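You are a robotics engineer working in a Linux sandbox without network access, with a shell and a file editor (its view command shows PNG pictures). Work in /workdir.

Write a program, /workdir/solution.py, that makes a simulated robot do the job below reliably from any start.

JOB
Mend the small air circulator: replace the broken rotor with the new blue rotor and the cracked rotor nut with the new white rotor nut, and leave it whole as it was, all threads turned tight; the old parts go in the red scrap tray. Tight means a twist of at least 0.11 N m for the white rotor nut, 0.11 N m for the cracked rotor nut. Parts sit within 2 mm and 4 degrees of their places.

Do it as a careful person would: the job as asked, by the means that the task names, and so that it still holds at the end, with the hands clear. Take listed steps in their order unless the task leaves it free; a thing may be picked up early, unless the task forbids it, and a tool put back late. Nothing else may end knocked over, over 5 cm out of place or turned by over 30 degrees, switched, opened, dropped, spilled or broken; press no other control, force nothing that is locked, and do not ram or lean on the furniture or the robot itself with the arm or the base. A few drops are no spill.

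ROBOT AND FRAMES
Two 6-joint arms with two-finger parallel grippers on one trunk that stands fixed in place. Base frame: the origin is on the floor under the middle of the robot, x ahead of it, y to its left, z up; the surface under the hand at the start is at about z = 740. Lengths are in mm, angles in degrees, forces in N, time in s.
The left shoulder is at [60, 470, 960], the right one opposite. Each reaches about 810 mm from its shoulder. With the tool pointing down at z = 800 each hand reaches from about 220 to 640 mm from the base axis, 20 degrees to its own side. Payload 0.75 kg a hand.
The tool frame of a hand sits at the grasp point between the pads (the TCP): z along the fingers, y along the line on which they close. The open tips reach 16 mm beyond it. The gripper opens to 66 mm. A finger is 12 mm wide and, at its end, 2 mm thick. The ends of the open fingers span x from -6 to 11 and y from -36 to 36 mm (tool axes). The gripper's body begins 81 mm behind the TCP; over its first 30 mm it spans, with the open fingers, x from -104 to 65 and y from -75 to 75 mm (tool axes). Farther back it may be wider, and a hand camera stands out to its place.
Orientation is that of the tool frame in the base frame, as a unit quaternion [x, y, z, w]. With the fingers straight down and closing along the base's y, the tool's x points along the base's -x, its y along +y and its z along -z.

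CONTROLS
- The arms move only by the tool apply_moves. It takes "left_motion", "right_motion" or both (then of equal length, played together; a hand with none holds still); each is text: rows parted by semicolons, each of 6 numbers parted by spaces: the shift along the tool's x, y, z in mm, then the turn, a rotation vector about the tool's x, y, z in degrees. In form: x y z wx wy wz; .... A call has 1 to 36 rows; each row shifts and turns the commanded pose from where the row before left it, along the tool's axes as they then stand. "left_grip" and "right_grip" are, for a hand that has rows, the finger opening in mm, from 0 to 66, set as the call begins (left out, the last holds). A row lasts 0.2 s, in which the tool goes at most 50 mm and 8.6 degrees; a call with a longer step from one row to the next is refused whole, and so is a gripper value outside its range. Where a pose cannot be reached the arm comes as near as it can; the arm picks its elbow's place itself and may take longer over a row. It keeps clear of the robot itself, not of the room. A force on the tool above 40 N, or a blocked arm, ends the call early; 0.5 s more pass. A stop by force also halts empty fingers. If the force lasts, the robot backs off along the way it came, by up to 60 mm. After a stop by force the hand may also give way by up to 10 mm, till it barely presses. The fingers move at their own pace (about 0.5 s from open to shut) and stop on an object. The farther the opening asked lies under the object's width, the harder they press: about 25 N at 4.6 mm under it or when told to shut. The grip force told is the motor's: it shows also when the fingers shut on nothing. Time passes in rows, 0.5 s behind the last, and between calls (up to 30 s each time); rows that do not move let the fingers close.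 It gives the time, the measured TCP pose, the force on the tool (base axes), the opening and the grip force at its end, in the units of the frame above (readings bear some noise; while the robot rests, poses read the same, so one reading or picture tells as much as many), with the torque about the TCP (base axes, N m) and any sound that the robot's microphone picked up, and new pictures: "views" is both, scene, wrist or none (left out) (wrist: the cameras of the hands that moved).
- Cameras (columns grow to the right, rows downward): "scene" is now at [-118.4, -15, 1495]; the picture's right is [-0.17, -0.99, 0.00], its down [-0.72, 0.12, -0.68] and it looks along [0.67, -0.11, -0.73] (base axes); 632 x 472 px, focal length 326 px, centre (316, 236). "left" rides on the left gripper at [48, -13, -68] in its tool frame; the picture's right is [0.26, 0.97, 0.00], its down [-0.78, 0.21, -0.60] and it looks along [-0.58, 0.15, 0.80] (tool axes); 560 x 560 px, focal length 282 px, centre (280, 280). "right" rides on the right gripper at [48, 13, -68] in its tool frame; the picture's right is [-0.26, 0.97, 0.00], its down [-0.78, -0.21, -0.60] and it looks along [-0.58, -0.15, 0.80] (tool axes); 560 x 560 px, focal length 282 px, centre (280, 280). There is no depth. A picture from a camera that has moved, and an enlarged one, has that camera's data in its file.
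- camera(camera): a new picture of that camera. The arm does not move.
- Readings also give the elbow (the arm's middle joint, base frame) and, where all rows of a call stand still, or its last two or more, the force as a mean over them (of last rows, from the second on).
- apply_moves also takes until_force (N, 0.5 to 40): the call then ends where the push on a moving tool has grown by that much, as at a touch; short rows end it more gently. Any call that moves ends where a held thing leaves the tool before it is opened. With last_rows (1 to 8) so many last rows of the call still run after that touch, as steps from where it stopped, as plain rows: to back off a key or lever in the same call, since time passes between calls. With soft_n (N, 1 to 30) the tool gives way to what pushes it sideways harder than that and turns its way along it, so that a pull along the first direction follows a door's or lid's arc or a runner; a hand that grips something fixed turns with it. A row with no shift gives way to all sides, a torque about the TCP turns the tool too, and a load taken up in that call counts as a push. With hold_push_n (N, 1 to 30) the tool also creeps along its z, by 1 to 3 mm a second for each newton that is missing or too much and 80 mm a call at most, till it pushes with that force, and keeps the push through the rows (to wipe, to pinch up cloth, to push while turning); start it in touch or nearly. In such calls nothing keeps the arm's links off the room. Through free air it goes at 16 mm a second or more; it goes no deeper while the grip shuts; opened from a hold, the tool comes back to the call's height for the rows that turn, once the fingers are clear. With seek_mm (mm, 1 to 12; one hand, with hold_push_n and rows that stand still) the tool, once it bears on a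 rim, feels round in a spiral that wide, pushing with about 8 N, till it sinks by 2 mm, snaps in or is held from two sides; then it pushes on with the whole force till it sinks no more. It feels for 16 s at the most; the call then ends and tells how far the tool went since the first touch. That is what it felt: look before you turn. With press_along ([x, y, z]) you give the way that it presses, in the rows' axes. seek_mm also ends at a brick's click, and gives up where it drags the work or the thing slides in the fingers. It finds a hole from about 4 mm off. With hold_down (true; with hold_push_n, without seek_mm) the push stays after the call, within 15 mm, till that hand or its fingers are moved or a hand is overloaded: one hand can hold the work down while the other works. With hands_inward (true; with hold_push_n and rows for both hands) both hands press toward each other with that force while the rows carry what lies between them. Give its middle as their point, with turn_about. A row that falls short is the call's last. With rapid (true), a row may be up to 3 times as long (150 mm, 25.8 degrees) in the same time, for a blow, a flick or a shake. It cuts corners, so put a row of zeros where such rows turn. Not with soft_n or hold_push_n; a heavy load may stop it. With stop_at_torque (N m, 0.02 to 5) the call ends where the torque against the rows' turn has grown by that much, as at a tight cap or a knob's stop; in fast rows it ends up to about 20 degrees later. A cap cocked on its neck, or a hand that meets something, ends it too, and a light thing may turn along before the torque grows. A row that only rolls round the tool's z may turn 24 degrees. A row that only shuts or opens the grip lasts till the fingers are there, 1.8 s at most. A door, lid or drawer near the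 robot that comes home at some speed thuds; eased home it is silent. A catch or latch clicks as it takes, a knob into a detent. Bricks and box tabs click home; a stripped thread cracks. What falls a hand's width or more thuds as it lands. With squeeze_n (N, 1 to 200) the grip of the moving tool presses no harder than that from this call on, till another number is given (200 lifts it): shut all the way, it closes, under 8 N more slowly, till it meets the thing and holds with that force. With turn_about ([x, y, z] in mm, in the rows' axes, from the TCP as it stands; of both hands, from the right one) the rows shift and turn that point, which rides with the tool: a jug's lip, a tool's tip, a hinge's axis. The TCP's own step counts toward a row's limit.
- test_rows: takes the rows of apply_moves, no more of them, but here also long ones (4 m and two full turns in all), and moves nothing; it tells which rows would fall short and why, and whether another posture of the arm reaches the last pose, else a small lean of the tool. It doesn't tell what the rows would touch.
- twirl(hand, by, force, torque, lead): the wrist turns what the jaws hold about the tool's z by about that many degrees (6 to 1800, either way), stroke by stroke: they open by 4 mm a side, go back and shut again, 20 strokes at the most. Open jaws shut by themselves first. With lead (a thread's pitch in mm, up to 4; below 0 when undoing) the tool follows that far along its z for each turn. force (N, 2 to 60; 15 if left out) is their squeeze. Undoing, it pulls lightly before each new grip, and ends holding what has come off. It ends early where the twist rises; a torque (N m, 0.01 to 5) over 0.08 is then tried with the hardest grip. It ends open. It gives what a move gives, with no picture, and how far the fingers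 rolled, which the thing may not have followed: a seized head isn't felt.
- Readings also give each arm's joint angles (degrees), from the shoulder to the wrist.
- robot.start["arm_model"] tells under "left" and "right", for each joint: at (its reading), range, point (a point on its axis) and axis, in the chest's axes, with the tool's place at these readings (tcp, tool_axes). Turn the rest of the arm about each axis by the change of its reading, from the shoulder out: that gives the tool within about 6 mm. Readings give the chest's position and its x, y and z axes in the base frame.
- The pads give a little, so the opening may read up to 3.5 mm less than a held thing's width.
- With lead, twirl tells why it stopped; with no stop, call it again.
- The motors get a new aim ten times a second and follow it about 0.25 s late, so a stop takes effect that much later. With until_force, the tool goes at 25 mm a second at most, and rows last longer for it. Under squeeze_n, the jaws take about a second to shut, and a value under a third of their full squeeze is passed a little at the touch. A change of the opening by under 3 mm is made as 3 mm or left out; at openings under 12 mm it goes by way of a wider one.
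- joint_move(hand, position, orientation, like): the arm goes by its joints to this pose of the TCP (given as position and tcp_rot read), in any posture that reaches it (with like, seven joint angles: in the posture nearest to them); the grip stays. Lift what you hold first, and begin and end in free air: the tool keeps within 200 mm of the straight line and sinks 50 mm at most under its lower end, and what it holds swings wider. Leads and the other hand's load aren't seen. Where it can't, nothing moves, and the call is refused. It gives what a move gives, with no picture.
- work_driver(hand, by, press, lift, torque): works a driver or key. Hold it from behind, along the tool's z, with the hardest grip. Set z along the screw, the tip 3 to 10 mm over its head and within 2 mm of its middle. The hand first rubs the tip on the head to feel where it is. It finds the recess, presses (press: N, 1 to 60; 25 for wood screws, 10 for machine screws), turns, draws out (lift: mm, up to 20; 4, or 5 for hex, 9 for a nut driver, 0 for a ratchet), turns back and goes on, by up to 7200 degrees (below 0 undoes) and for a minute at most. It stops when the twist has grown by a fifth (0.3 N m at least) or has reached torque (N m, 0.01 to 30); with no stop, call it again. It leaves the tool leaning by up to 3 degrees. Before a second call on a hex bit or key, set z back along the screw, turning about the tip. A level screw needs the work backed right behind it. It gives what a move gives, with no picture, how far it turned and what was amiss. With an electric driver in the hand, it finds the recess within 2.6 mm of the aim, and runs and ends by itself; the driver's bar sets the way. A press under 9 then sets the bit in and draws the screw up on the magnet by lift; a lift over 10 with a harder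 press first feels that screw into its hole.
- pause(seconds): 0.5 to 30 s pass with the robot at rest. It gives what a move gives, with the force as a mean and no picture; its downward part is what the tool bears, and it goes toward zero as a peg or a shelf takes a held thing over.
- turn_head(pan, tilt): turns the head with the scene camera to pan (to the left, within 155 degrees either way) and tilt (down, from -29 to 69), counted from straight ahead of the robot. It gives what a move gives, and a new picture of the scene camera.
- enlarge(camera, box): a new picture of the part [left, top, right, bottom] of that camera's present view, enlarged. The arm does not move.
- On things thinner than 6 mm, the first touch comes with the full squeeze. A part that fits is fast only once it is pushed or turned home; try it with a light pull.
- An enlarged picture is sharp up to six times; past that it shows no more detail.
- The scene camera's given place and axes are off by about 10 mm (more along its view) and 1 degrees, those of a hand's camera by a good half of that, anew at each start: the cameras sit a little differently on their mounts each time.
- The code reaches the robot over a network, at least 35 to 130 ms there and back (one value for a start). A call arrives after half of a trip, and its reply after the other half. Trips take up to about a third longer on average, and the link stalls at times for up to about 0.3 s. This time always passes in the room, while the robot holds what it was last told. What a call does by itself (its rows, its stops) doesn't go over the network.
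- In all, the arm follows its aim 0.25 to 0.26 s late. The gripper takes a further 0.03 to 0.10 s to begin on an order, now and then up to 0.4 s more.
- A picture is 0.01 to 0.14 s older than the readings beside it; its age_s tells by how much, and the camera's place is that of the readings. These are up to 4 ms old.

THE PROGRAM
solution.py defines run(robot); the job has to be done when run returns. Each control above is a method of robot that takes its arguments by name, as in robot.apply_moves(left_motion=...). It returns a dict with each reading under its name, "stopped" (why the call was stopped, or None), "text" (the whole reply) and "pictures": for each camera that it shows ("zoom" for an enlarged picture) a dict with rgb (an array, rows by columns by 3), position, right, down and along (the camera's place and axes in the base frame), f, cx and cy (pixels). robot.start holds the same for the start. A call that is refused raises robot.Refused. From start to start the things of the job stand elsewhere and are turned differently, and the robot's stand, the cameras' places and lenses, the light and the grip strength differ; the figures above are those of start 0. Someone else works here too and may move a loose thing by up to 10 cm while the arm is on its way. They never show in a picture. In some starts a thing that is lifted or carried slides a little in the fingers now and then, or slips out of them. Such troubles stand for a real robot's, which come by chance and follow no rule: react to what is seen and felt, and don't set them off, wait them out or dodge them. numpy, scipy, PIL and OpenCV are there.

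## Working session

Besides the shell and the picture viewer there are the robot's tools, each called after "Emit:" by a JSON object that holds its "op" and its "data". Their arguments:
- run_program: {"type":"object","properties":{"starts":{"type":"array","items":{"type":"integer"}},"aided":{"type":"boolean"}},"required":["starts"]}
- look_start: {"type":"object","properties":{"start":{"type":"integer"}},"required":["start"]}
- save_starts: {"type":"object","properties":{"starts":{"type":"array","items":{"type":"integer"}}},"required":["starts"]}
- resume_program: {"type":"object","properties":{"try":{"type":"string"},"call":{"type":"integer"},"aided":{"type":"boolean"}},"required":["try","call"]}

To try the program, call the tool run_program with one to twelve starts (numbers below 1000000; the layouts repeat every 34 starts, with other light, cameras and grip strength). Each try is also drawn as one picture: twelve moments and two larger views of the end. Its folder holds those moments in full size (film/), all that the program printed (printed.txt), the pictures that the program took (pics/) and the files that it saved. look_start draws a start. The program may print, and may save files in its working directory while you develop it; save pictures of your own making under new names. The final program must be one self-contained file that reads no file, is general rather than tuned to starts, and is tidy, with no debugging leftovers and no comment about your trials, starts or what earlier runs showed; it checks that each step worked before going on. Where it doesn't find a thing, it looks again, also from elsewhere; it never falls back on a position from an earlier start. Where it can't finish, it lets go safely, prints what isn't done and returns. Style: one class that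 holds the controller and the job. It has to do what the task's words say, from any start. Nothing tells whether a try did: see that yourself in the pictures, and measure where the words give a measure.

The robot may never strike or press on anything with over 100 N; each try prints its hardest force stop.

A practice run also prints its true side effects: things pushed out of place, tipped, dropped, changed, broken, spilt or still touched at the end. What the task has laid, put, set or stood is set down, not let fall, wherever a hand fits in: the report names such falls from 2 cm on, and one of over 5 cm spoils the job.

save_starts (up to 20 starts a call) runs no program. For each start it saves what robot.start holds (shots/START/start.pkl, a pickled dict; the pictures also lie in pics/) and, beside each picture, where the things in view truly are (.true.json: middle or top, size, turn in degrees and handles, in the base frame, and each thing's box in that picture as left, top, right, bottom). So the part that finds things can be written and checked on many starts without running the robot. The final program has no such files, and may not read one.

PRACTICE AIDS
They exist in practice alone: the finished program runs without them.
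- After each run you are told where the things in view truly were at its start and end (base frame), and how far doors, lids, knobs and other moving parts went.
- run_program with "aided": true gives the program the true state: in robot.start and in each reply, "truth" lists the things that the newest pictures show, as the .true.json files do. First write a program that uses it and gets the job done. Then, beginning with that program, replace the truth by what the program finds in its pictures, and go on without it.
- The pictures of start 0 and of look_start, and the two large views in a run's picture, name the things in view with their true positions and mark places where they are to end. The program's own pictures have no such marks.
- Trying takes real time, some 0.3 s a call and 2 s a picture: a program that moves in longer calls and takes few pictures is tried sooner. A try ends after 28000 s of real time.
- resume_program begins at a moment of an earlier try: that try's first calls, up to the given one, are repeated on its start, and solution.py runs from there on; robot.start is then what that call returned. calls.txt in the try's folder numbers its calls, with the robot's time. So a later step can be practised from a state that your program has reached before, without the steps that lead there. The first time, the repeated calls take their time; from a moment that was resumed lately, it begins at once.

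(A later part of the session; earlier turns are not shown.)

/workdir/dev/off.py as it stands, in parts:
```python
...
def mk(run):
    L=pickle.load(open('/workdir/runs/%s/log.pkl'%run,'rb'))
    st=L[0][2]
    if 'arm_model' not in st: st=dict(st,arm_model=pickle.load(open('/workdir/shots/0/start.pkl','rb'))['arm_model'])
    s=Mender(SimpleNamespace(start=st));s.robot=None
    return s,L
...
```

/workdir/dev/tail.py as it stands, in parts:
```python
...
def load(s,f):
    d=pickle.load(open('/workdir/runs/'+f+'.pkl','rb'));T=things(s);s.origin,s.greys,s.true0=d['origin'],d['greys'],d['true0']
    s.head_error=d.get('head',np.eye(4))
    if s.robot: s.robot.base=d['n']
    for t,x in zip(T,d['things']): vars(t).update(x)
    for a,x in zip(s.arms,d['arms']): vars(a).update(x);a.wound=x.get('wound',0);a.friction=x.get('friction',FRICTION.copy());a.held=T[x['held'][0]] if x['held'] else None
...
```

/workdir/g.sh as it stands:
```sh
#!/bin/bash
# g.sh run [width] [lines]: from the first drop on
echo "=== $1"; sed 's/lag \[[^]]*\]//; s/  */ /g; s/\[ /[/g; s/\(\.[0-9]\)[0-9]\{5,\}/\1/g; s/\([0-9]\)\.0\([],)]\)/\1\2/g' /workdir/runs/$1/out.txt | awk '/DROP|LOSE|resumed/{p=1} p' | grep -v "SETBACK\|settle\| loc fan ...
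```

Emit:
{"op": "run_program", "data": {"starts": [0,1,2,3,4,5,7,12,20,30], "aided": true}}

```text
start 0: the program ran to its end; ended at 344 s after 184 calls; force stops 0; side effects: none; picture: runs/088_start0/film.png
truly, at the start (base frame, mm): blue rotor middle [520.0, -61.0, 763.0], turned -90.0 degrees; front guard middle [470.0, -235.0, 864.0], turned -90.0 degrees; white rotor nut middle [326.0, -233.0, 758.0], turned 18.0 degrees; guard pin middle [470.0, -143.0, 854.0], turned -90.0 degrees; guard pin middle [470.0, -327.0, 854.0], turned -90.0 degrees; broken rotor middle [463.0, -238.0, 835.0], turned -90.0 degrees; cracked rotor nut middle [470.0, -235.0, 858.0], turned -90.0 degrees; red scrap tray top [450.0, 119.0, 753.0], turned -90.0 degrees; small fan body middle [470.0, -235.0, 804.0], turned -90.0 degrees; red scrap tray middle [450.0, 119.0, 760.0], turned -90.0 degrees; fan parts board middle [450.0, -170.0, 750.0], turned -90.0 degrees
truly, at the end (base frame, mm): blue rotor middle [520.0, -61.0, 763.0], turned -90.0 degrees; front guard middle [451.0, -655.0, 761.0], turned -89.0 degrees; white rotor nut middle [326.0, -233.0, 758.0], turned 18.0 degrees; guard pin middle [450.0, -563.0, 752.0], turned -78.0 degrees; guard pin middle [452.0, -747.0, 753.0], turned -80.0 degrees; broken rotor middle [463.0, -238.0, 835.0], turned -90.0 degrees; cracked rotor nut middle [470.0, -235.0, 858.0], turned -90.0 degrees; red scrap tray top [450.0, 119.0, 753.0], turned -90.0 degrees; small fan body middle [470.0, -235.0, 804.0], turned -90.0 degrees; fan parts board middle [450.0, -170.0, 750.0], turned -90.0 degrees; red scrap tray middle [450.0, 119.0, 760.0], turned -90.0 degrees

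start 1: the program ran to its end; ended at 471 s after 252 calls; force stops 0; side effects: none; picture: runs/088_start1/film.png
truly, at the start (base frame, mm): blue rotor middle [470.0, 89.0, 763.0], turned -90.0 degrees; front guard middle [420.0, -85.0, 864.0], turned -90.0 degrees; white rotor nut middle [379.0, -235.0, 758.0], turned -95.0 degrees; guard pin middle [420.0, 7.0, 854.0], turned -90.0 degrees; guard pin middle [420.0, -177.0, 854.0], turned -90.0 degrees; broken rotor middle [413.0, -88.0, 835.0], turned -90.0 degrees; cracked rotor nut middle [420.0, -85.0, 858.0], turned -90.0 degrees; red scrap tray top [400.0, 269.0, 753.0], turned -90.0 degrees; fan parts board middle [400.0, -20.0, 750.0], turned -90.0 degrees; small fan body middle [420.0, -85.0, 804.0], turned -90.0 degrees; red scrap tray middle [400.0, 269.0, 760.0], turned -90.0 degrees; small air circulator leaflet middle [699.0, -115.0, 873.0], turned -93.0 degrees
truly, at the end (base frame, mm): blue rotor middle [470.0, 89.0, 763.0], turned -90.0 degrees; front guard middle [400.0, -506.0, 761.0], turned -90.0 degrees; white rotor nut middle [379.0, -235.0, 758.0], turned -95.0 degrees; guard pin middle [400.0, -413.0, 753.0], turned -170.0 degrees; guard pin middle [400.0, -598.0, 752.0], turned -100.0 degrees; broken rotor middle [413.0, -88.0, 835.0], turned -90.0 degrees; cracked rotor nut middle [420.0, -85.0, 858.0], turned -90.0 degrees; red scrap tray top [400.0, 269.0, 753.0], turned -90.0 degrees; red scrap tray middle [400.0, 269.0, 760.0], turned -90.0 degrees

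start 2: the program ran to its end; ended at 335 s after 186 calls; force stops 0; side effects: none; picture: runs/088_start2/film.png
truly, at the start (base frame, mm): blue rotor middle [520.0, -11.0, 763.0], turned -90.0 degrees; front guard middle [470.0, -185.0, 864.0], turned -90.0 degrees; white rotor nut middle [290.0, -371.0, 758.0], turned 149.0 degrees; guard pin middle [470.0, -93.0, 854.0], turned -90.0 degrees; guard pin middle [470.0, -277.0, 854.0], turned -90.0 degrees; broken rotor middle [463.0, -188.0, 835.0], turned -90.0 degrees; cracked rotor nut middle [470.0, -185.0, 858.0], turned -90.0 degrees; red scrap tray top [450.0, 169.0, 753.0], turned -90.0 degrees; red scrap tray middle [450.0, 169.0, 760.0], turned -90.0 degrees; small fan body middle [470.0, -185.0, 804.0], turned -90.0 degrees; fan parts board middle [450.0, -120.0, 750.0], turned -90.0 degrees; small air circulator leaflet middle [743.0, -48.0, 873.0], turned -94.0 degrees
truly, at the end (base frame, mm): blue rotor middle [520.0, -11.0, 763.0], turned -90.0 degrees; front guard middle [450.0, -605.0, 761.0], turned -89.0 degrees; white rotor nut middle [290.0, -371.0, 758.0], turned 149.0 degrees; guard pin middle [450.0, -513.0, 752.0], turned -79.0 degrees; guard pin middle [451.0, -697.0, 752.0], turned -105.0 degrees; broken rotor middle [463.0, -188.0, 835.0], turned -90.0 degrees; cracked rotor nut middle [470.0, -185.0, 858.0], turned -90.0 degrees; red scrap tray top [450.0, 169.0, 753.0], turned -90.0 degrees; small fan body middle [470.0, -185.0, 804.0], turned -90.0 degrees; red scrap tray middle [450.0, 169.0, 760.0], turned -90.0 degrees; fan parts board middle [450.0, -120.0, 750.0], turned -90.0 degrees

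start 3: the program ran to its end; ended at 352 s after 190 calls; force stops 0; side effects: none; picture: runs/088_start3/film.png
truly, at the start (base frame, mm): blue rotor middle [470.0, -11.0, 763.0], turned -90.0 degrees; front guard middle [420.0, -185.0, 864.0], turned -90.0 degrees; white rotor nut middle [393.0, -373.0, 758.0], turned -152.0 degrees; guard pin middle [420.0, -93.0, 854.0], turned -90.0 degrees; guard pin middle [420.0, -277.0, 854.0], turned -90.0 degrees; broken rotor middle [413.0, -188.0, 835.0], turned -90.0 degrees; cracked rotor nut middle [420.0, -185.0, 858.0], turned -90.0 degrees; red scrap tray top [400.0, 169.0, 753.0], turned -90.0 degrees; red scrap tray middle [400.0, 169.0, 760.0], turned -90.0 degrees; fan parts board middle [400.0, -120.0, 750.0], turned -90.0 degrees; small fan body middle [420.0, -185.0, 804.0], turned -90.0 degrees
truly, at the end (base frame, mm): blue rotor middle [470.0, -11.0, 763.0], turned -90.0 degrees; front guard middle [401.0, -605.0, 761.0], turned -88.0 degrees; white rotor nut middle [393.0, -373.0, 758.0], turned -152.0 degrees; guard pin middle [398.0, -513.0, 752.0], turned -95.0 degrees; guard pin middle [405.0, -697.0, 752.0], turned -127.0 degrees; broken rotor middle [413.0, -188.0, 835.0], turned -90.0 degrees; cracked rotor nut middle [420.0, -185.0, 858.0], turned -90.0 degrees; red scrap tray top [400.0, 169.0, 753.0], turned -90.0 degrees; red scrap tray middle [400.0, 169.0, 760.0], turned -90.0 degrees; small fan body middle [420.0, -185.0, 804.0], turned -90.0 degrees

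start 4: the program ran to its end; ended at 359 s after 194 calls; force stops 0; side effects: none; picture: runs/088_start4/film.png
truly, at the start (base frame, mm): blue rotor middle [570.0, -61.0, 763.0], turned -90.0 degrees; front guard middle [520.0, -235.0, 864.0], turned -90.0 degrees; white rotor nut middle [428.0, -437.0, 758.0], turned -89.0 degrees; guard pin middle [520.0, -327.0, 854.0], turned -90.0 degrees; broken rotor middle [513.0, -238.0, 835.0], turned -90.0 degrees; cracked rotor nut middle [520.0, -235.0, 858.0], turned -90.0 degrees; red scrap tray top [500.0, 119.0, 753.0], turned -90.0 degrees; red scrap tray middle [500.0, 119.0, 760.0], turned -90.0 degrees; small fan body middle [520.0, -235.0, 804.0], turned -90.0 degrees; fan parts board middle [500.0, -170.0, 750.0], turned -90.0 degrees
truly, at the end (base frame, mm): blue rotor middle [570.0, -61.0, 763.0], turned -90.0 degrees; front guard middle [500.0, -655.0, 761.0], turned -89.0 degrees; white rotor nut middle [428.0, -437.0, 758.0], turned -89.0 degrees; guard pin middle [499.0, -563.0, 752.0], turned -111.0 degrees; guard pin middle [501.0, -747.0, 752.0], turned -78.0 degrees; broken rotor middle [513.0, -238.0, 835.0], turned -90.0 degrees; cracked rotor nut middle [520.0, -235.0, 858.0], turned -90.0 degrees; red scrap tray top [500.0, 119.0, 753.0], turned -90.0 degrees; small fan body middle [520.0, -235.0, 804.0], turned -90.0 degrees; fan parts board middle [500.0, -170.0, 750.0], turned -90.0 degrees; red scrap tray middle [500.0, 119.0, 760.0], turned -90.0 degrees

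start 5: the program ran to its end; ended at 357 s after 192 calls; force stops 0; side effects: none; picture: runs/088_start5/film.png
truly, at the start (base frame, mm): blue rotor middle [520.0, 39.0, 763.0], turned -90.0 degrees; front guard middle [470.0, -135.0, 864.0], turned -90.0 degrees; white rotor nut middle [303.0, -200.0, 758.0], turned 144.0 degrees; guard pin middle [470.0, -43.0, 854.0], turned -90.0 degrees; guard pin middle [470.0, -227.0, 854.0], turned -90.0 degrees; broken rotor middle [463.0, -138.0, 835.0], turned -90.0 degrees; cracked rotor nut middle [470.0, -135.0, 858.0], turned -90.0 degrees; red scrap tray top [450.0, 219.0, 753.0], turned -90.0 degrees; small fan body middle [470.0, -135.0, 804.0], turned -90.0 degrees; red scrap tray middle [450.0, 219.0, 760.0], turned -90.0 degrees; fan parts board middle [450.0, -70.0, 750.0], turned -90.0 degrees
truly, at the end (base frame, mm): blue rotor middle [520.0, 39.0, 763.0], turned -90.0 degrees; front guard middle [449.0, -555.0, 761.0], turned -90.0 degrees; white rotor nut middle [303.0, -200.0, 758.0], turned 144.0 degrees; guard pin middle [450.0, -464.0, 752.0], turned -102.0 degrees; guard pin middle [450.0, -648.0, 753.0], turned -79.0 degrees; broken rotor middle [463.0, -138.0, 835.0], turned -90.0 degrees; cracked rotor nut middle [470.0, -135.0, 858.0], turned -90.0 degrees; red scrap tray top [450.0, 219.0, 753.0], turned -90.0 degrees; red scrap tray middle [450.0, 219.0, 760.0], turned -90.0 degrees; small fan body middle [470.0, -135.0, 804.0], turned -90.0 degrees

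start 7: the program ran to its end; ended at 325 s after 182 calls; force stops 0; side effects: none; picture: runs/088_start7/film.png
truly, at the start (base frame, mm): blue rotor middle [520.0, 139.0, 763.0], turned -90.0 degrees; front guard middle [470.0, -35.0, 864.0], turned -90.0 degrees; white rotor nut middle [310.0, -227.0, 758.0], turned 81.0 degrees; guard pin middle [470.0, 57.0, 854.0], turned -90.0 degrees; guard pin middle [470.0, -127.0, 854.0], turned -90.0 degrees; broken rotor middle [463.0, -38.0, 835.0], turned -90.0 degrees; cracked rotor nut middle [470.0, -35.0, 858.0], turned -90.0 degrees; red scrap tray top [450.0, 319.0, 753.0], turned -90.0 degrees; small fan body middle [470.0, -35.0, 804.0], turned -90.0 degrees; fan parts board middle [450.0, 30.0, 750.0], turned -90.0 degrees; red scrap tray middle [450.0, 319.0, 760.0], turned -90.0 degrees
truly, at the end (base frame, mm): blue rotor middle [520.0, 139.0, 763.0], turned -90.0 degrees; front guard middle [451.0, -454.0, 761.0], turned -90.0 degrees; white rotor nut middle [313.0, -298.0, 758.0], turned 83.0 degrees; guard pin middle [452.0, -362.0, 752.0], turned -81.0 degrees; guard pin middle [451.0, -547.0, 752.0], turned -101.0 degrees; broken rotor middle [463.0, -38.0, 835.0], turned -90.0 degrees; cracked rotor nut middle [470.0, -35.0, 858.0], turned -90.0 degrees; red scrap tray top [450.0, 319.0, 753.0], turned -90.0 degrees; red scrap tray middle [450.0, 319.0, 760.0], turned -90.0 degrees

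start 12: the program ran to its end; ended at 4003 s after 1578 calls; force stops 0; side effects: none; picture: runs/088_start12/film.png
truly, at the start (base frame, mm): blue rotor middle [570.0, -61.0, 763.0], turned -90.0 degrees; front guard middle [520.0, -235.0, 864.0], turned -90.0 degrees; white rotor nut middle [499.0, -397.0, 758.0], turned -98.0 degrees; guard pin middle [520.0, -143.0, 854.0], turned -90.0 degrees; guard pin middle [520.0, -327.0, 854.0], turned -90.0 degrees; broken rotor middle [513.0, -238.0, 835.0], turned -90.0 degrees; cracked rotor nut middle [520.0, -235.0, 858.0], turned -90.0 degrees; red scrap tray top [500.0, 119.0, 753.0], turned -90.0 degrees; red scrap tray middle [500.0, 119.0, 760.0], turned -90.0 degrees; fan parts board middle [500.0, -170.0, 750.0], turned -90.0 degrees; small fan body middle [520.0, -235.0, 804.0], turned -90.0 degrees
truly, at the end (base frame, mm): blue rotor middle [570.0, -61.0, 763.0], turned -90.0 degrees; front guard middle [380.0, -302.0, 770.0], turned -94.0 degrees; white rotor nut middle [491.0, -394.0, 758.0], turned -75.0 degrees; guard pin middle [496.0, -268.0, 809.0], turned -38.0 degrees; guard pin middle [504.0, -452.0, 761.0], turned 44.0 degrees; broken rotor middle [513.0, -239.0, 835.0], turned -86.0 degrees; cracked rotor nut middle [520.0, -235.0, 858.0], turned -90.0 degrees; red scrap tray top [500.0, 119.0, 753.0], turned -90.0 degrees; small fan body middle [520.0, -235.0, 804.0], turned -90.0 degrees; fan parts board middle [500.0, -170.0, 750.0], turned -90.0 degrees; small air circulator leaflet middle [797.0, -272.0, 873.0], turned -95.0 degrees

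start 20: the program ran to its end; ended at 572 s after 292 calls; force stops 0; side effects: none; picture: runs/088_start20/film.png
truly, at the start (base frame, mm): blue rotor middle [499.0, 98.0, 763.0], turned -90.0 degrees; front guard middle [470.0, -85.0, 864.0], turned -90.0 degrees; white rotor nut middle [335.0, -107.0, 758.0], turned -148.0 degrees; guard pin middle [470.0, 7.0, 854.0], turned -90.0 degrees; guard pin middle [470.0, -177.0, 854.0], turned -90.0 degrees; broken rotor middle [463.0, -88.0, 835.0], turned -90.0 degrees; red scrap tray top [450.0, 269.0, 753.0], turned -90.0 degrees; small fan body middle [470.0, -85.0, 804.0], turned -90.0 degrees; fan parts board middle [450.0, -20.0, 750.0], turned -90.0 degrees; red scrap tray middle [450.0, 269.0, 760.0], turned -90.0 degrees
truly, at the end (base frame, mm): blue rotor middle [499.0, 98.0, 763.0], turned -90.0 degrees; front guard middle [449.0, -505.0, 761.0], turned -90.0 degrees; white rotor nut middle [335.0, -107.0, 758.0], turned -148.0 degrees; guard pin middle [326.0, -15.0, 761.0], turned -31.0 degrees; guard pin middle [450.0, -597.0, 752.0], turned -82.0 degrees; broken rotor middle [463.0, -88.0, 835.0], turned -90.0 degrees; cracked rotor nut middle [470.0, -85.0, 858.0], turned -90.0 degrees; red scrap tray top [450.0, 269.0, 753.0], turned -90.0 degrees; small fan body middle [470.0, -85.0, 804.0], turned -90.0 degrees; fan parts board middle [450.0, -20.0, 750.0], turned -90.0 degrees; red scrap tray middle [450.0, 269.0, 760.0], turned -90.0 degrees

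start 30: the program ran to its end; ended at 1030 s after 566 calls; force stops 0; side effects: none; picture: runs/088_start30/film.png
truly, at the start (base frame, mm): blue rotor middle [568.0, -2.0, 763.0], turned -4.0 degrees; front guard middle [570.0, -185.0, 864.0], turned -90.0 degrees; white rotor nut middle [586.0, -320.0, 758.0], turned 122.0 degrees; guard pin middle [570.0, -277.0, 854.0], turned -90.0 degrees; broken rotor middle [563.0, -188.0, 835.0], turned -90.0 degrees; cracked rotor nut middle [570.0, -185.0, 858.0], turned -90.0 degrees; red scrap tray top [550.0, 169.0, 753.0], turned -90.0 degrees; small fan body middle [570.0, -185.0, 804.0], turned -90.0 degrees; fan parts board middle [550.0, -120.0, 750.0], turned -90.0 degrees; red scrap tray middle [550.0, 169.0, 760.0], turned -90.0 degrees
truly, at the end (base frame, mm): blue rotor middle [568.0, -2.0, 763.0], turned -3.0 degrees; front guard middle [555.0, -610.0, 761.0], turned -102.0 degrees; white rotor nut middle [586.0, -320.0, 758.0], turned 122.0 degrees; guard pin middle [575.0, -520.0, 753.0], turned 163.0 degrees; broken rotor middle [563.0, -188.0, 835.0], turned -90.0 degrees; cracked rotor nut middle [570.0, -185.0, 858.0], turned -90.0 degrees; red scrap tray top [550.0, 169.0, 753.0], turned -90.0 degrees; small fan body middle [570.0, -185.0, 804.0], turned -90.0 degrees; red scrap tray middle [550.0, 169.0, 760.0], turned -90.0 degrees
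```

```bash
cd /workdir && for n in 0 1 2 3 4 5 7; do grep -h DROP runs/088_start$n/out.txt; done; for n in 12 20 30; do ./g.sh 088_start$n 150 42 | grep -v "lower\|shut\|SOUND"; done
```

```text
  DROP 122 guard [ -12.7 -287.7   30. ] y-0.6 t0.1
  DROP 125 guard [ -3.8  -6.5 135.6] y-0.1 t1.8
  DROP 120 guard [ -11.5 -231.7   85.7] y0.1 t0.4
  DROP 130 guard [ -11.4 -263.5   28.1] y-0.2 t0.3
  DROP 130 guard [ -10.1 -231.    85.9] y-0.1 t0.4
  DROP 123 guard [ -13.4 -230.7  136. ] y-0.3 t0.9
=== 088_start12
 DROP 120 guard [-3.3 -86.1 136.7] y-0.2 t0.8
 LOSE guard [-4.4 -101.7 151.7] y0.8 t1.8
While taking off the guard: the guard slipped out of the fingers.
 search guard [2. -132. 0.] y0.0 t0.0 T [-215, -250, 9] y7 t79
 151 examine guard s0.42 mid [-145.4 -73.2 -0.4] t36 T [([-140, -67, 21], 180)]
 search guard [-159. -60. 0.] y-30.0 t0.0 T [-140, -67, 0] y-4 t180
 166 examine guard s0.42 mid [-134.7 -59.6 -1.5] t35 T [([-140, -67, 21], 180)]
 search guard [-147. -68. 0.] y6.0 t0.0 T [-140, -67, 0] y-4 t180
 195 examine guard s0.40 mid [-143.2 -71.9 3.1] t31 T [([-140, -67, 21], 180)]
 search guard [-170. -52. 0.] y-39.0 t0.0 T [-140, -67, 0] y-4 t180
 239 examine guard s0.37 mid [-144.4 -73.2 -0.1] t34 T [([-140, -67, 21], 180)]
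 search guard [-170. -52. 0.] y-39.0 t0.0 T [-140, -67, 0] y-4 t180
 284 examine guard s0.38 mid [-144.4 -72.8 0.5] t33 T [([-140, -67, 21], 180)]
While taking off the guard: the fallen guard isn't found.
 search guard [-122. -76. 0.] y-6.0 t0.0 T [-140, -67, 0] y-4 t180
 317 examine guard s0.44 mid [-144.6 -70.9 5. ] t31 T [([-140, -67, 21], 180)]
 search guard [-122. -76. 0.] y-6.0 t0.0 T [-140, -67, 0] y-4 t180
 346 examine guard s0.45 mid [-144.3 -71.1 4.8] t31 T [([-140, -67, 21], 180)]
 search guard [-122. -76. 0.] y-6.0 t0.0 T [-140, -67, 0] y-4 t180
 375 examine guard s0.46 mid [-144.7 -70.8 4.6] t31 T [([-140, -67, 21], 180)]
 search guard [-170. -52. 0.] y-39.0 t0.0 T [-140, -67, 0] y-4 t180
 419 examine guard s0.37 mid [-144.3 -73.1 0.4] t34 T [([-140, -67, 21], 180)]
 search guard [-170. -52. 0.] y-39.0 t0.0 T [-140, -67, 0] y-4 t180
 460 examine guard s0.37 mid [-144.7 -73.1 0.2] t34 T [([-140, -67, 21], 180)]
While taking off the guard: the fallen guard isn't found.
 search guard [-170. -52. 0.] y-39.0 t0.0 T [-140, -67, 0] y-4 t180
 506 examine guard s0.36 mid [-144.4 -73. 0.3] t34 T [([-140, -67, 21], 180)]
 search guard [-170. -52. 0.] y-39.0 t0.0 T [-140, -67, 0] y-4 t180
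 551 examine guard s0.37 mid [-144.1 -73.3 0.3] t33 T [([-140, -67, 21], 180)]
 search guard [-170. -52. 0.] y-39.0 t0.0 T [-140, -67, 0] y-4 t180
 595 examine guard s0.36 mid [-144.2 -73.3 -0. ] t34 T [([-140, -67, 21], 180)]
 search guard [-170. -52. 0.] y-39.0 t0.0 T [-140, -67, 0] y-4 t180
 640 examine guard s0.37 mid [-137.1 -72.6 2.3] t32 T [([-140, -67, 21], 180)]
 search guard [-170. -52. 0.] y-39.0 t0.0 T [-140, -67, 0] y-4 t180
 685 examine guard s0.36 mid [-144.5 -72.9 0.3] t33 T [([-140, -67, 21], 180)]
While taking off the guard: the fallen guard isn't found.
 search guard [-170. -52. 0.] y-39.0 t0.0 T [-140, -67, 0] y-4 t180
 729 examine guard s0.34 mid [-133.4 -71. 3.8] t30 T [([-140, -67, 21], 180)]
 search guard [-170. -52. 0.] y-39.0 t0.0 T [-140, -67, 0] y-4 t180
 773 examine guard s0.37 mid [-145.6 -74.2 -2.4] t37 T [([-140, -67, 21], 180)]
 search guard [-170. -52. 0.] y-39.0 t0.0 T [-140, -67, 0] y-4 t180
=== 088_start20
 DROP 146 guard [-16.9 -314.1 27.9] y-0.2 t0.6
 LOSE guard [-18. -340.6 29.3] y0.2 t0.3
While taking off the guard: the guard slipped out of the fingers.
 search guard [-16. -318. -9.] y0.0 t0.0 T [-18, -322, -12] y1 t6
 169 examine guard s0.92 mid [-17.8 -322.6 20. ] t6 T [([-18, -322, 20], 6)]
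 planfallen right rel 0 tool tilt 6 q [5. 25. 110. 10. 43. 0.] room 98
 184 hold guard h95 s0.62 o0 d [-0. -0.3 -0.1] [-0. 0.3 0.1] [-20.1 -419.4 21.1] y0.1 t0.3 T [-20, -419, 21] y0 t0
 191 loc guard h160 s0.75 o1 [-20.7 -419.9 -9. ] y0.2 t0.2 T [-21, -420, -9] y0 t0
 search guard pin [-25.5 -286. 0. ] y0.0 t0.0 T [-19, -289, 0] y221 t180 [-20, -512, -9] y8 t0
 207 examine guard pin s0.99 mid [-19.2 -288.9 13.2] t180 T [([-19, -289, 12], 180), ([-20, -512, 3], 0)]
 planfallen right rel -130 tool tilt 50 q [36. 41. 105. -53. 64. 145.] room 10
 220 NOHOLD guard pin h5 s0.24 o2 d [0. 0. 0.] [0. 0. 0.] [-161.1 87.9 30.5] y137.9 t0.5 T [-160, 87, 43] y115 t101
 search guard pin [-157.5 92. 0. ] y137.7 t0.0 T [-160, 95, -6] y151 t81 [-20, -512, -9] y8 t0
 242 examine guard pin s0.88 mid [-160.9 94.3 9.3] t80 T [([-160, 95, 7], 81), ([-20, -512, 3], 0)]
 planfallen right rel -50 tool tilt 30 q [51. 50. 73. 36. 59. -104.] room 4
 258 hold guard pin h19 s0.76 o2 d [-0.1 1.3 -0.1] [6.3 -0.3 -0.4] [-157.9 82. 25.3] y137.6 t2.0 T [-160, 85, 30] y194 t21
 search guard pin [-147.5 72. 0. ] y137.6 t0.0 T [-144, 70, 0] y59 t180 [-20, -512, -9] y8 t0
 280 examine guard pin s0.99 mid [-144.5 70.1 13.1] t180 T [([-144, 70, 12], 180), ([-20, -512, 3], 0)]
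 planfallen right rel -130 tool tilt 50 q [61. 36. 117. 13. -25. -6.] room 10
While taking off the guard: the robot refused a call (row 1 steps farther than a row can; nothing moved).
While taking off the guard: the robot refused a call (row 1 steps farther than a row can; nothing moved).
While taking off the guard: the robot refused a call (row 1 steps farther than a row can; nothing moved).
While taking off the guard: the robot refused a call (row 1 steps farther than a row can; nothing moved).
While taking off the guard: the robot refused a call (row 1 steps farther than a row can; nothing moved).
While taking off the guard: the robot refused a call (row 1 steps farther than a row can; nothing moved).
While taking off the guard: the robot refused a call (row 1 steps farther than a row can; nothing moved).
GAVE UP
real time 503 cpu 25
=== 088_start30
 DROP 146 guard [-13.5 -245.6 27.7] y-0.1 t0.6
 LOSE guard [-14.3 -264.7 28.4] y-0.1 t0.5
While taking off the guard: the guard slipped out of the fingers.
 search guard [-15. -244. 0.] y0.0 t0.0 T [-13, -245, 0] y0 t0
 169 examine guard s0.77 mid [-13.1 -245.2 21.5] t0 T [([-13, -245, 21], 0)]
 planfallen right rel 0 tool tilt 0 q [3. 42. 76. 4. 64. -5.] room 60
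 185 NOHOLD guard h75 s0.57 o1 d [0. -0. -0.] [0. 0. 0.] [-22.4 -420.9 23.2] y0.0 t0.2 T [-21, -420, 22] y0 t0
 search guard [-21. -418. -9.] y0.1 t0.0 T [-19, -420, -9] y0 t0
 204 examine guard s0.74 mid [-18.9 -420.1 12.2] t0 T [([-19, -420, 12], 0)]
 208 loc guard h147 s0.66 o1 [-19.6 -420. -9.1] y8.9 t0.2 T [-19, -420, -9] y0 t0
 search guard pin [-28. -320. -9.] y0.0 t0.0 T [-19, -328, -9] y-11 t0 [-17, -512, -9] y3 t0
 224 examine guard pin s0.93 mid [-18.7 -328.4 4. ] t3 T [([-19, -328, 3], 0), ([-17, -512, 3], 0)]
 planfallen right rel 0 tool tilt 3 q [-5. 44. 81. 1. 56. -5.] room 42
 240 hold guard pin h26 s0.96 o1 d [1.1 0.2 -0. ] [1.6 -0.7 0.8] [-5. -512.7 24.3] y90.2 t1.2 T [-4, -512, 24] y81 t3
 241 NOLOC guard h60 s0.55 o1 [-20.1 -425.8 -8.6] y1.1 t0.3 T [-19, -424, -9] y2 t0
 258 land guard pin n16 z0 13 at [0.8 -0.6 4.9 0. ] end [0.8 -0.6 4.9 0. ] F4
 261 hold guard pin h24 s0.89 o0 d [1. 0.6 -0. ] [0.4 -0.2 -0.3] [-8.3 -513.9 17.5] y89.5 t0.6 T [-7, -513, 18] y81 t1
 262 loc guard h61 s0.56 o2 [-20.2 -426.8 -8.6] y0.8 t0.3 T [-19, -424, -9] y2 t0
 285 land guard pin [-0.7 0. 0. ] n22 z0 14 at [-1.2 1.2 5.3 0. ] end [-1.2 1.2 5.3 0. ] F4
 288 hold guard pin h29 s1.00 o0 d [0.3 2.8 -0. ] [0.5 -0.1 0.4] [-18.3 -520.6 22.7] y90.1 t2.9 T [-17, -520, 24] y83 t1
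 289 loc guard h69 s0.62 o3 [-20.4 -428.8 -8.2] y-7.0 t0.3 T [-19, -426, -9] y-7 t0
 308 land guard pin [-0.3 -0.3 0. ] n18 z0 12 at [-0.1 -1.9 11.4 0. ] end [0.1 -1.2 11.8 0. ] F4
 311 hold guard pin h18 s0.62 o0 d [0.4 -2.7 -0. ] [-0.8 0. -0.1] [-31.6 -519.7 24.2] y89.9 t2.9 T [-30, -520, 25] y83 t3
 312 loc guard h63 s0.62 o4 [-19.7 -426.3 -8.2] y-7.8 t0.2 T [-18, -423, -9] y-7 t0
 330 land guard pin [0. 0.7 0. ] n17 z0 12 at [-1.6 -2.3 12.1 0. ] end [-1.6 -2.3 12.1 0. ] F5
 333 hold guard pin h21 s0.78 o0 d [0.1 -0.9 -0. ] [-0.3 -0. -0. ] [-31.2 -516.8 26.7] y89.7 t0.9 T [-30, -517, 28] y83 t0
 334 loc guard h63 s0.63 o1 [-16.7 -425.9 -8.7] y-10.6 t0.3 T [-16, -424, -9] y-10 t0
 344 land guard pin [0. 0.7 0. ] n9 z0 16 at [0.6 -0.3 12.9 0. ] end [0.6 -0.3 12.9 0. ] F5
 347 hold guard pin h23 s0.79 o0 d [0.1 1. 0. ] [0.3 0. -0.1] [-33.1 -516. 22.7] y89.8 t0.8 T [-32, -516, 24] y83 t1
 348 NOLOC guard h18 s0.18 o1 [-11.9 -420.7 -9.7] y-4.5 t0.1 T [-15, -425, -9] y-12 t0
 357 land guard pin [-0.3 1. 0. ] n8 z0 16 at [0.8 0.2 12.9 0. ] end [0.8 0.2 12.9 0. ] F6
 360 NOHOLD guard pin h17 s0.59 o0 d [-0. 0. 0.] [0. 0. 0.] [-36.3 -520.1 26.4] y89.4 t0.1 T [-35, -520, 27] y83 t1
While taking off the guard: the guard pin isn't seen in the fingers.
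 368 hold guard pin h28 s1.00 o0 d [-0. -0.2 0. ] [0.2 0.1 -0.5] [-159.3 169.7 30.1] y45.3 t0.1 T [-160, 169, 31] y39 t1
 379 loc guard h171 s0.78 o1 [-15.4 -425.4 -9.1] y-12.5 t0.3 T [-15, -425, -9] y-12 t0
 395 examine guard pin s0.16 mid [9.4 11.9 77.7] t77 T [([-161, 167, 13], 1), ([-34, -514, 3], 0)]
 424 examine guard pin s0.15 mid [5.8 9.8 83.4] t70 T [([-161, 167, 13], 1)]
 453 examine guard pin s0.12 mid [3.8 10.6 77.8] t109 T [([-161, 167, 13], 1)]
```

```bash
cd /workdir && cat > dev/t_x.py <<'E'
exec(open('/workdir/dev/off.py').read())
s,L=mk('088_start20')
for n in range(279,len(L)):
    c,k,r,_=L[n];print(n,c,len(k.get('right_motion','').split(';')),r.get('right_joint angles'),r.get('stopped'))
for f in sorted(glob.glob('/workdir/runs/088_start20/s0_r[23]*')):
    d=pickle.load(open(f,'rb'));print(d['n'],d['arms'][1]['q'],d['arms'][1]['command'])
E
python3 dev/t_x.py; tail -12 runs/088_start20/calls.txt
```

```text
279 apply_moves 29 [50.4, 41.3, 0.0, 58.0, 16.7, 83.1, -105.5] None
280 enlarge 1 None None
281 joint_move 1 [50.4, 41.3, 0.0, 58.0, 16.7, 83.1, -105.5] None
282 apply_moves 36 [74.5, 20.9, 0.0, 112.3, -84.2, 41.2, 73.5] None
283 apply_moves 25 [62.1, 11.6, 0.0, 122.4, -127.6, 4.2, 133.8] None
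284 apply_moves 36 [61.0, 12.5, 0.0, 121.2, -117.3, 0.6, 122.7] None
285 apply_moves 2 [61.0, 12.5, 0.0, 121.2, -117.2, 0.5, 122.6] None
285 [  60.9   12.5  121.2 -117.2    0.5  122.6] [ 62.2  29.4 122.6  13.5 -25.8  -6.3]
285 [  60.9   12.5  121.2 -117.2    0.5  122.6] [ 62.2  29.4 122.6  13.5 -25.8  -6.3]
274 533.5 s joint_move
275 540.0 s apply_moves
276 540.0 s enlarge
277 541.7 s apply_moves
278 542.5 s joint_move
279 548.9 s apply_moves
280 549.0 s enlarge
281 554.7 s joint_move
282 562.6 s apply_moves
283 568.2 s apply_moves
284 570.3 s apply_moves
285 571.3 s apply_moves
```

```bash
cd /workdir && python3 - <<'E'
import pickle,glob,numpy as np
for d in sorted(glob.glob('runs/08[34]_*')):
    L=pickle.load(open(d+'/log.pkl','rb'))
    o=[]
    for a in('left','right'):
        Q=np.array([l[2][a+'_joint angles'] for l in L if a+'_joint angles' in l[2]]);o+=[Q[:,5].min(),abs(Q[:,4]).max()]
    print(d[5:],*o,end=' | ')
print(L[0][2]['arm_model']['right']['range'])
E
```

```text
083_start38 33.2 20.3 22.6 21.6 | 083_start39 31.6 8.0 30.8 23.5 | 083_start43 38.4 13.3 23.2 23.1 | 083_start44 34.1 9.6 29.0 24.2 | 083_start45 29.1 8.8 26.9 20.4 | 083_start46 36.2 13.3 22.9 21.7 | 083_start48 41.6 8.7 25.3 22.9 | 083_start50 33.4 7.7 29.1 23.0 | 083_start51 12.8 17.1 33.7 22.3 | 083_start52 32.1 9.7 30.6 21.4 | 084_start200 13.5 17.2 41.0 23.8 | 084_start201 41.3 9.0 32.6 21.6 | 084_start202 31.1 12.3 31.8 22.4 | 084_start203 19.7 12.4 20.3 20.1 | 084_start204 37.8 13.3 29.4 21.1 | 084_start205 1.9 11.5 28.2 23.9 | 084_start206 21.3 9.7 26.0 20.8 | 084_start207 34.1 9.2 30.5 22.0 | 084_start208 34.4 20.0 21.9 21.7 | 084_start209 31.6 8.0 30.7 23.2 | 084_start210 3.8 10.2 24.7 24.3 | 084_start211 11.7 10.2 18.6 19.7 | [[-175.0, 175.0], [-104.0, 70.0], [0.0, 0.0], [2.0,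 178.0], [-175.0, 175.0], [-105.0, 126.0], [-175.0, 175.0]]
```

```bash
cd /workdir && python3 - <<'E'
import pickle,glob,numpy as np
for d in ['083_start51','084_start200','084_start205','084_start210','084_start211']:
    L=pickle.load(open('runs/'+d+'/log.pkl','rb'))
    N=[n for n,l in enumerate(L) if 'left_joint angles' in l[2] and l[2]['left_joint angles'][5]<18];print(d,N,[L[n][2]['left_joint angles'] for n in N[:2]],L[N[0]][2]['left_position'])
E
grep -h "approach left" runs/084_start205/out.txt runs/084_start210/out.txt runs/084_start211/out.txt
```

```text
083_start51 [343, 345, 346, 347] [[58.7, 34.2, 0.0, 96.6, -4.4, 15.7, 2.4], [58.8, 38.5, 0.0, 95.3, -6.5, 13.0, 4.4]] [352.4, -2.6, 811.9]
084_start200 [356, 358, 359, 360] [[54.3, 37.3, 0.0, 90.1, -1.8, 15.6, 5.6], [54.3, 41.1, 0.0, 89.2, -0.9, 13.5, 4.4]] [404.2, -6.8, 821.7]
084_start205 [305, 307, 308, 309] [[29.3, 15.2, 0.0, 127.8, 3.5, 7.3, -6.0], [29.2, 20.4, 0.0, 128.0, 7.4, 1.9, -10.0]] [421.5, 264.9, 821.1]
084_start210 [289, 291, 292, 293] [[28.3, 15.0, 0.0, 127.8, 2.9, 9.4, -2.7], [28.4, 20.1, 0.0, 128.3, 5.9, 3.8, -4.7]] [420.3, 273.9, 819.1]
084_start211 [426, 428, 429, 430] [[20.2, 19.0, 0.0, 118.0, 0.0, 17.6, 1.6], [20.2, 23.9, 0.0, 118.8, -1.2, 11.7, 2.2]] [477.4, 316.8, 824.6]
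   243 approach left cracked rotor nut hd -68 lean 0 roll 0
   263 approach left cracked rotor nut hd -36 lean 5 roll 0
   286 approach left broken rotor hd -57 lean 30 roll 0
   313 approach left blue rotor hd -43 lean 0 roll 0
   252 approach left cracked rotor nut hd -67 lean 0 roll 0
   274 approach left broken rotor hd -57 lean 30 roll 0
   297 approach left blue rotor hd -73 lean 0 roll 0
   386 approach left cracked rotor nut hd -152 lean 0 roll 0
   408 approach left broken rotor hd -51 lean 25 roll 0
   434 approach left blue rotor hd -35 lean 0 roll 0
```

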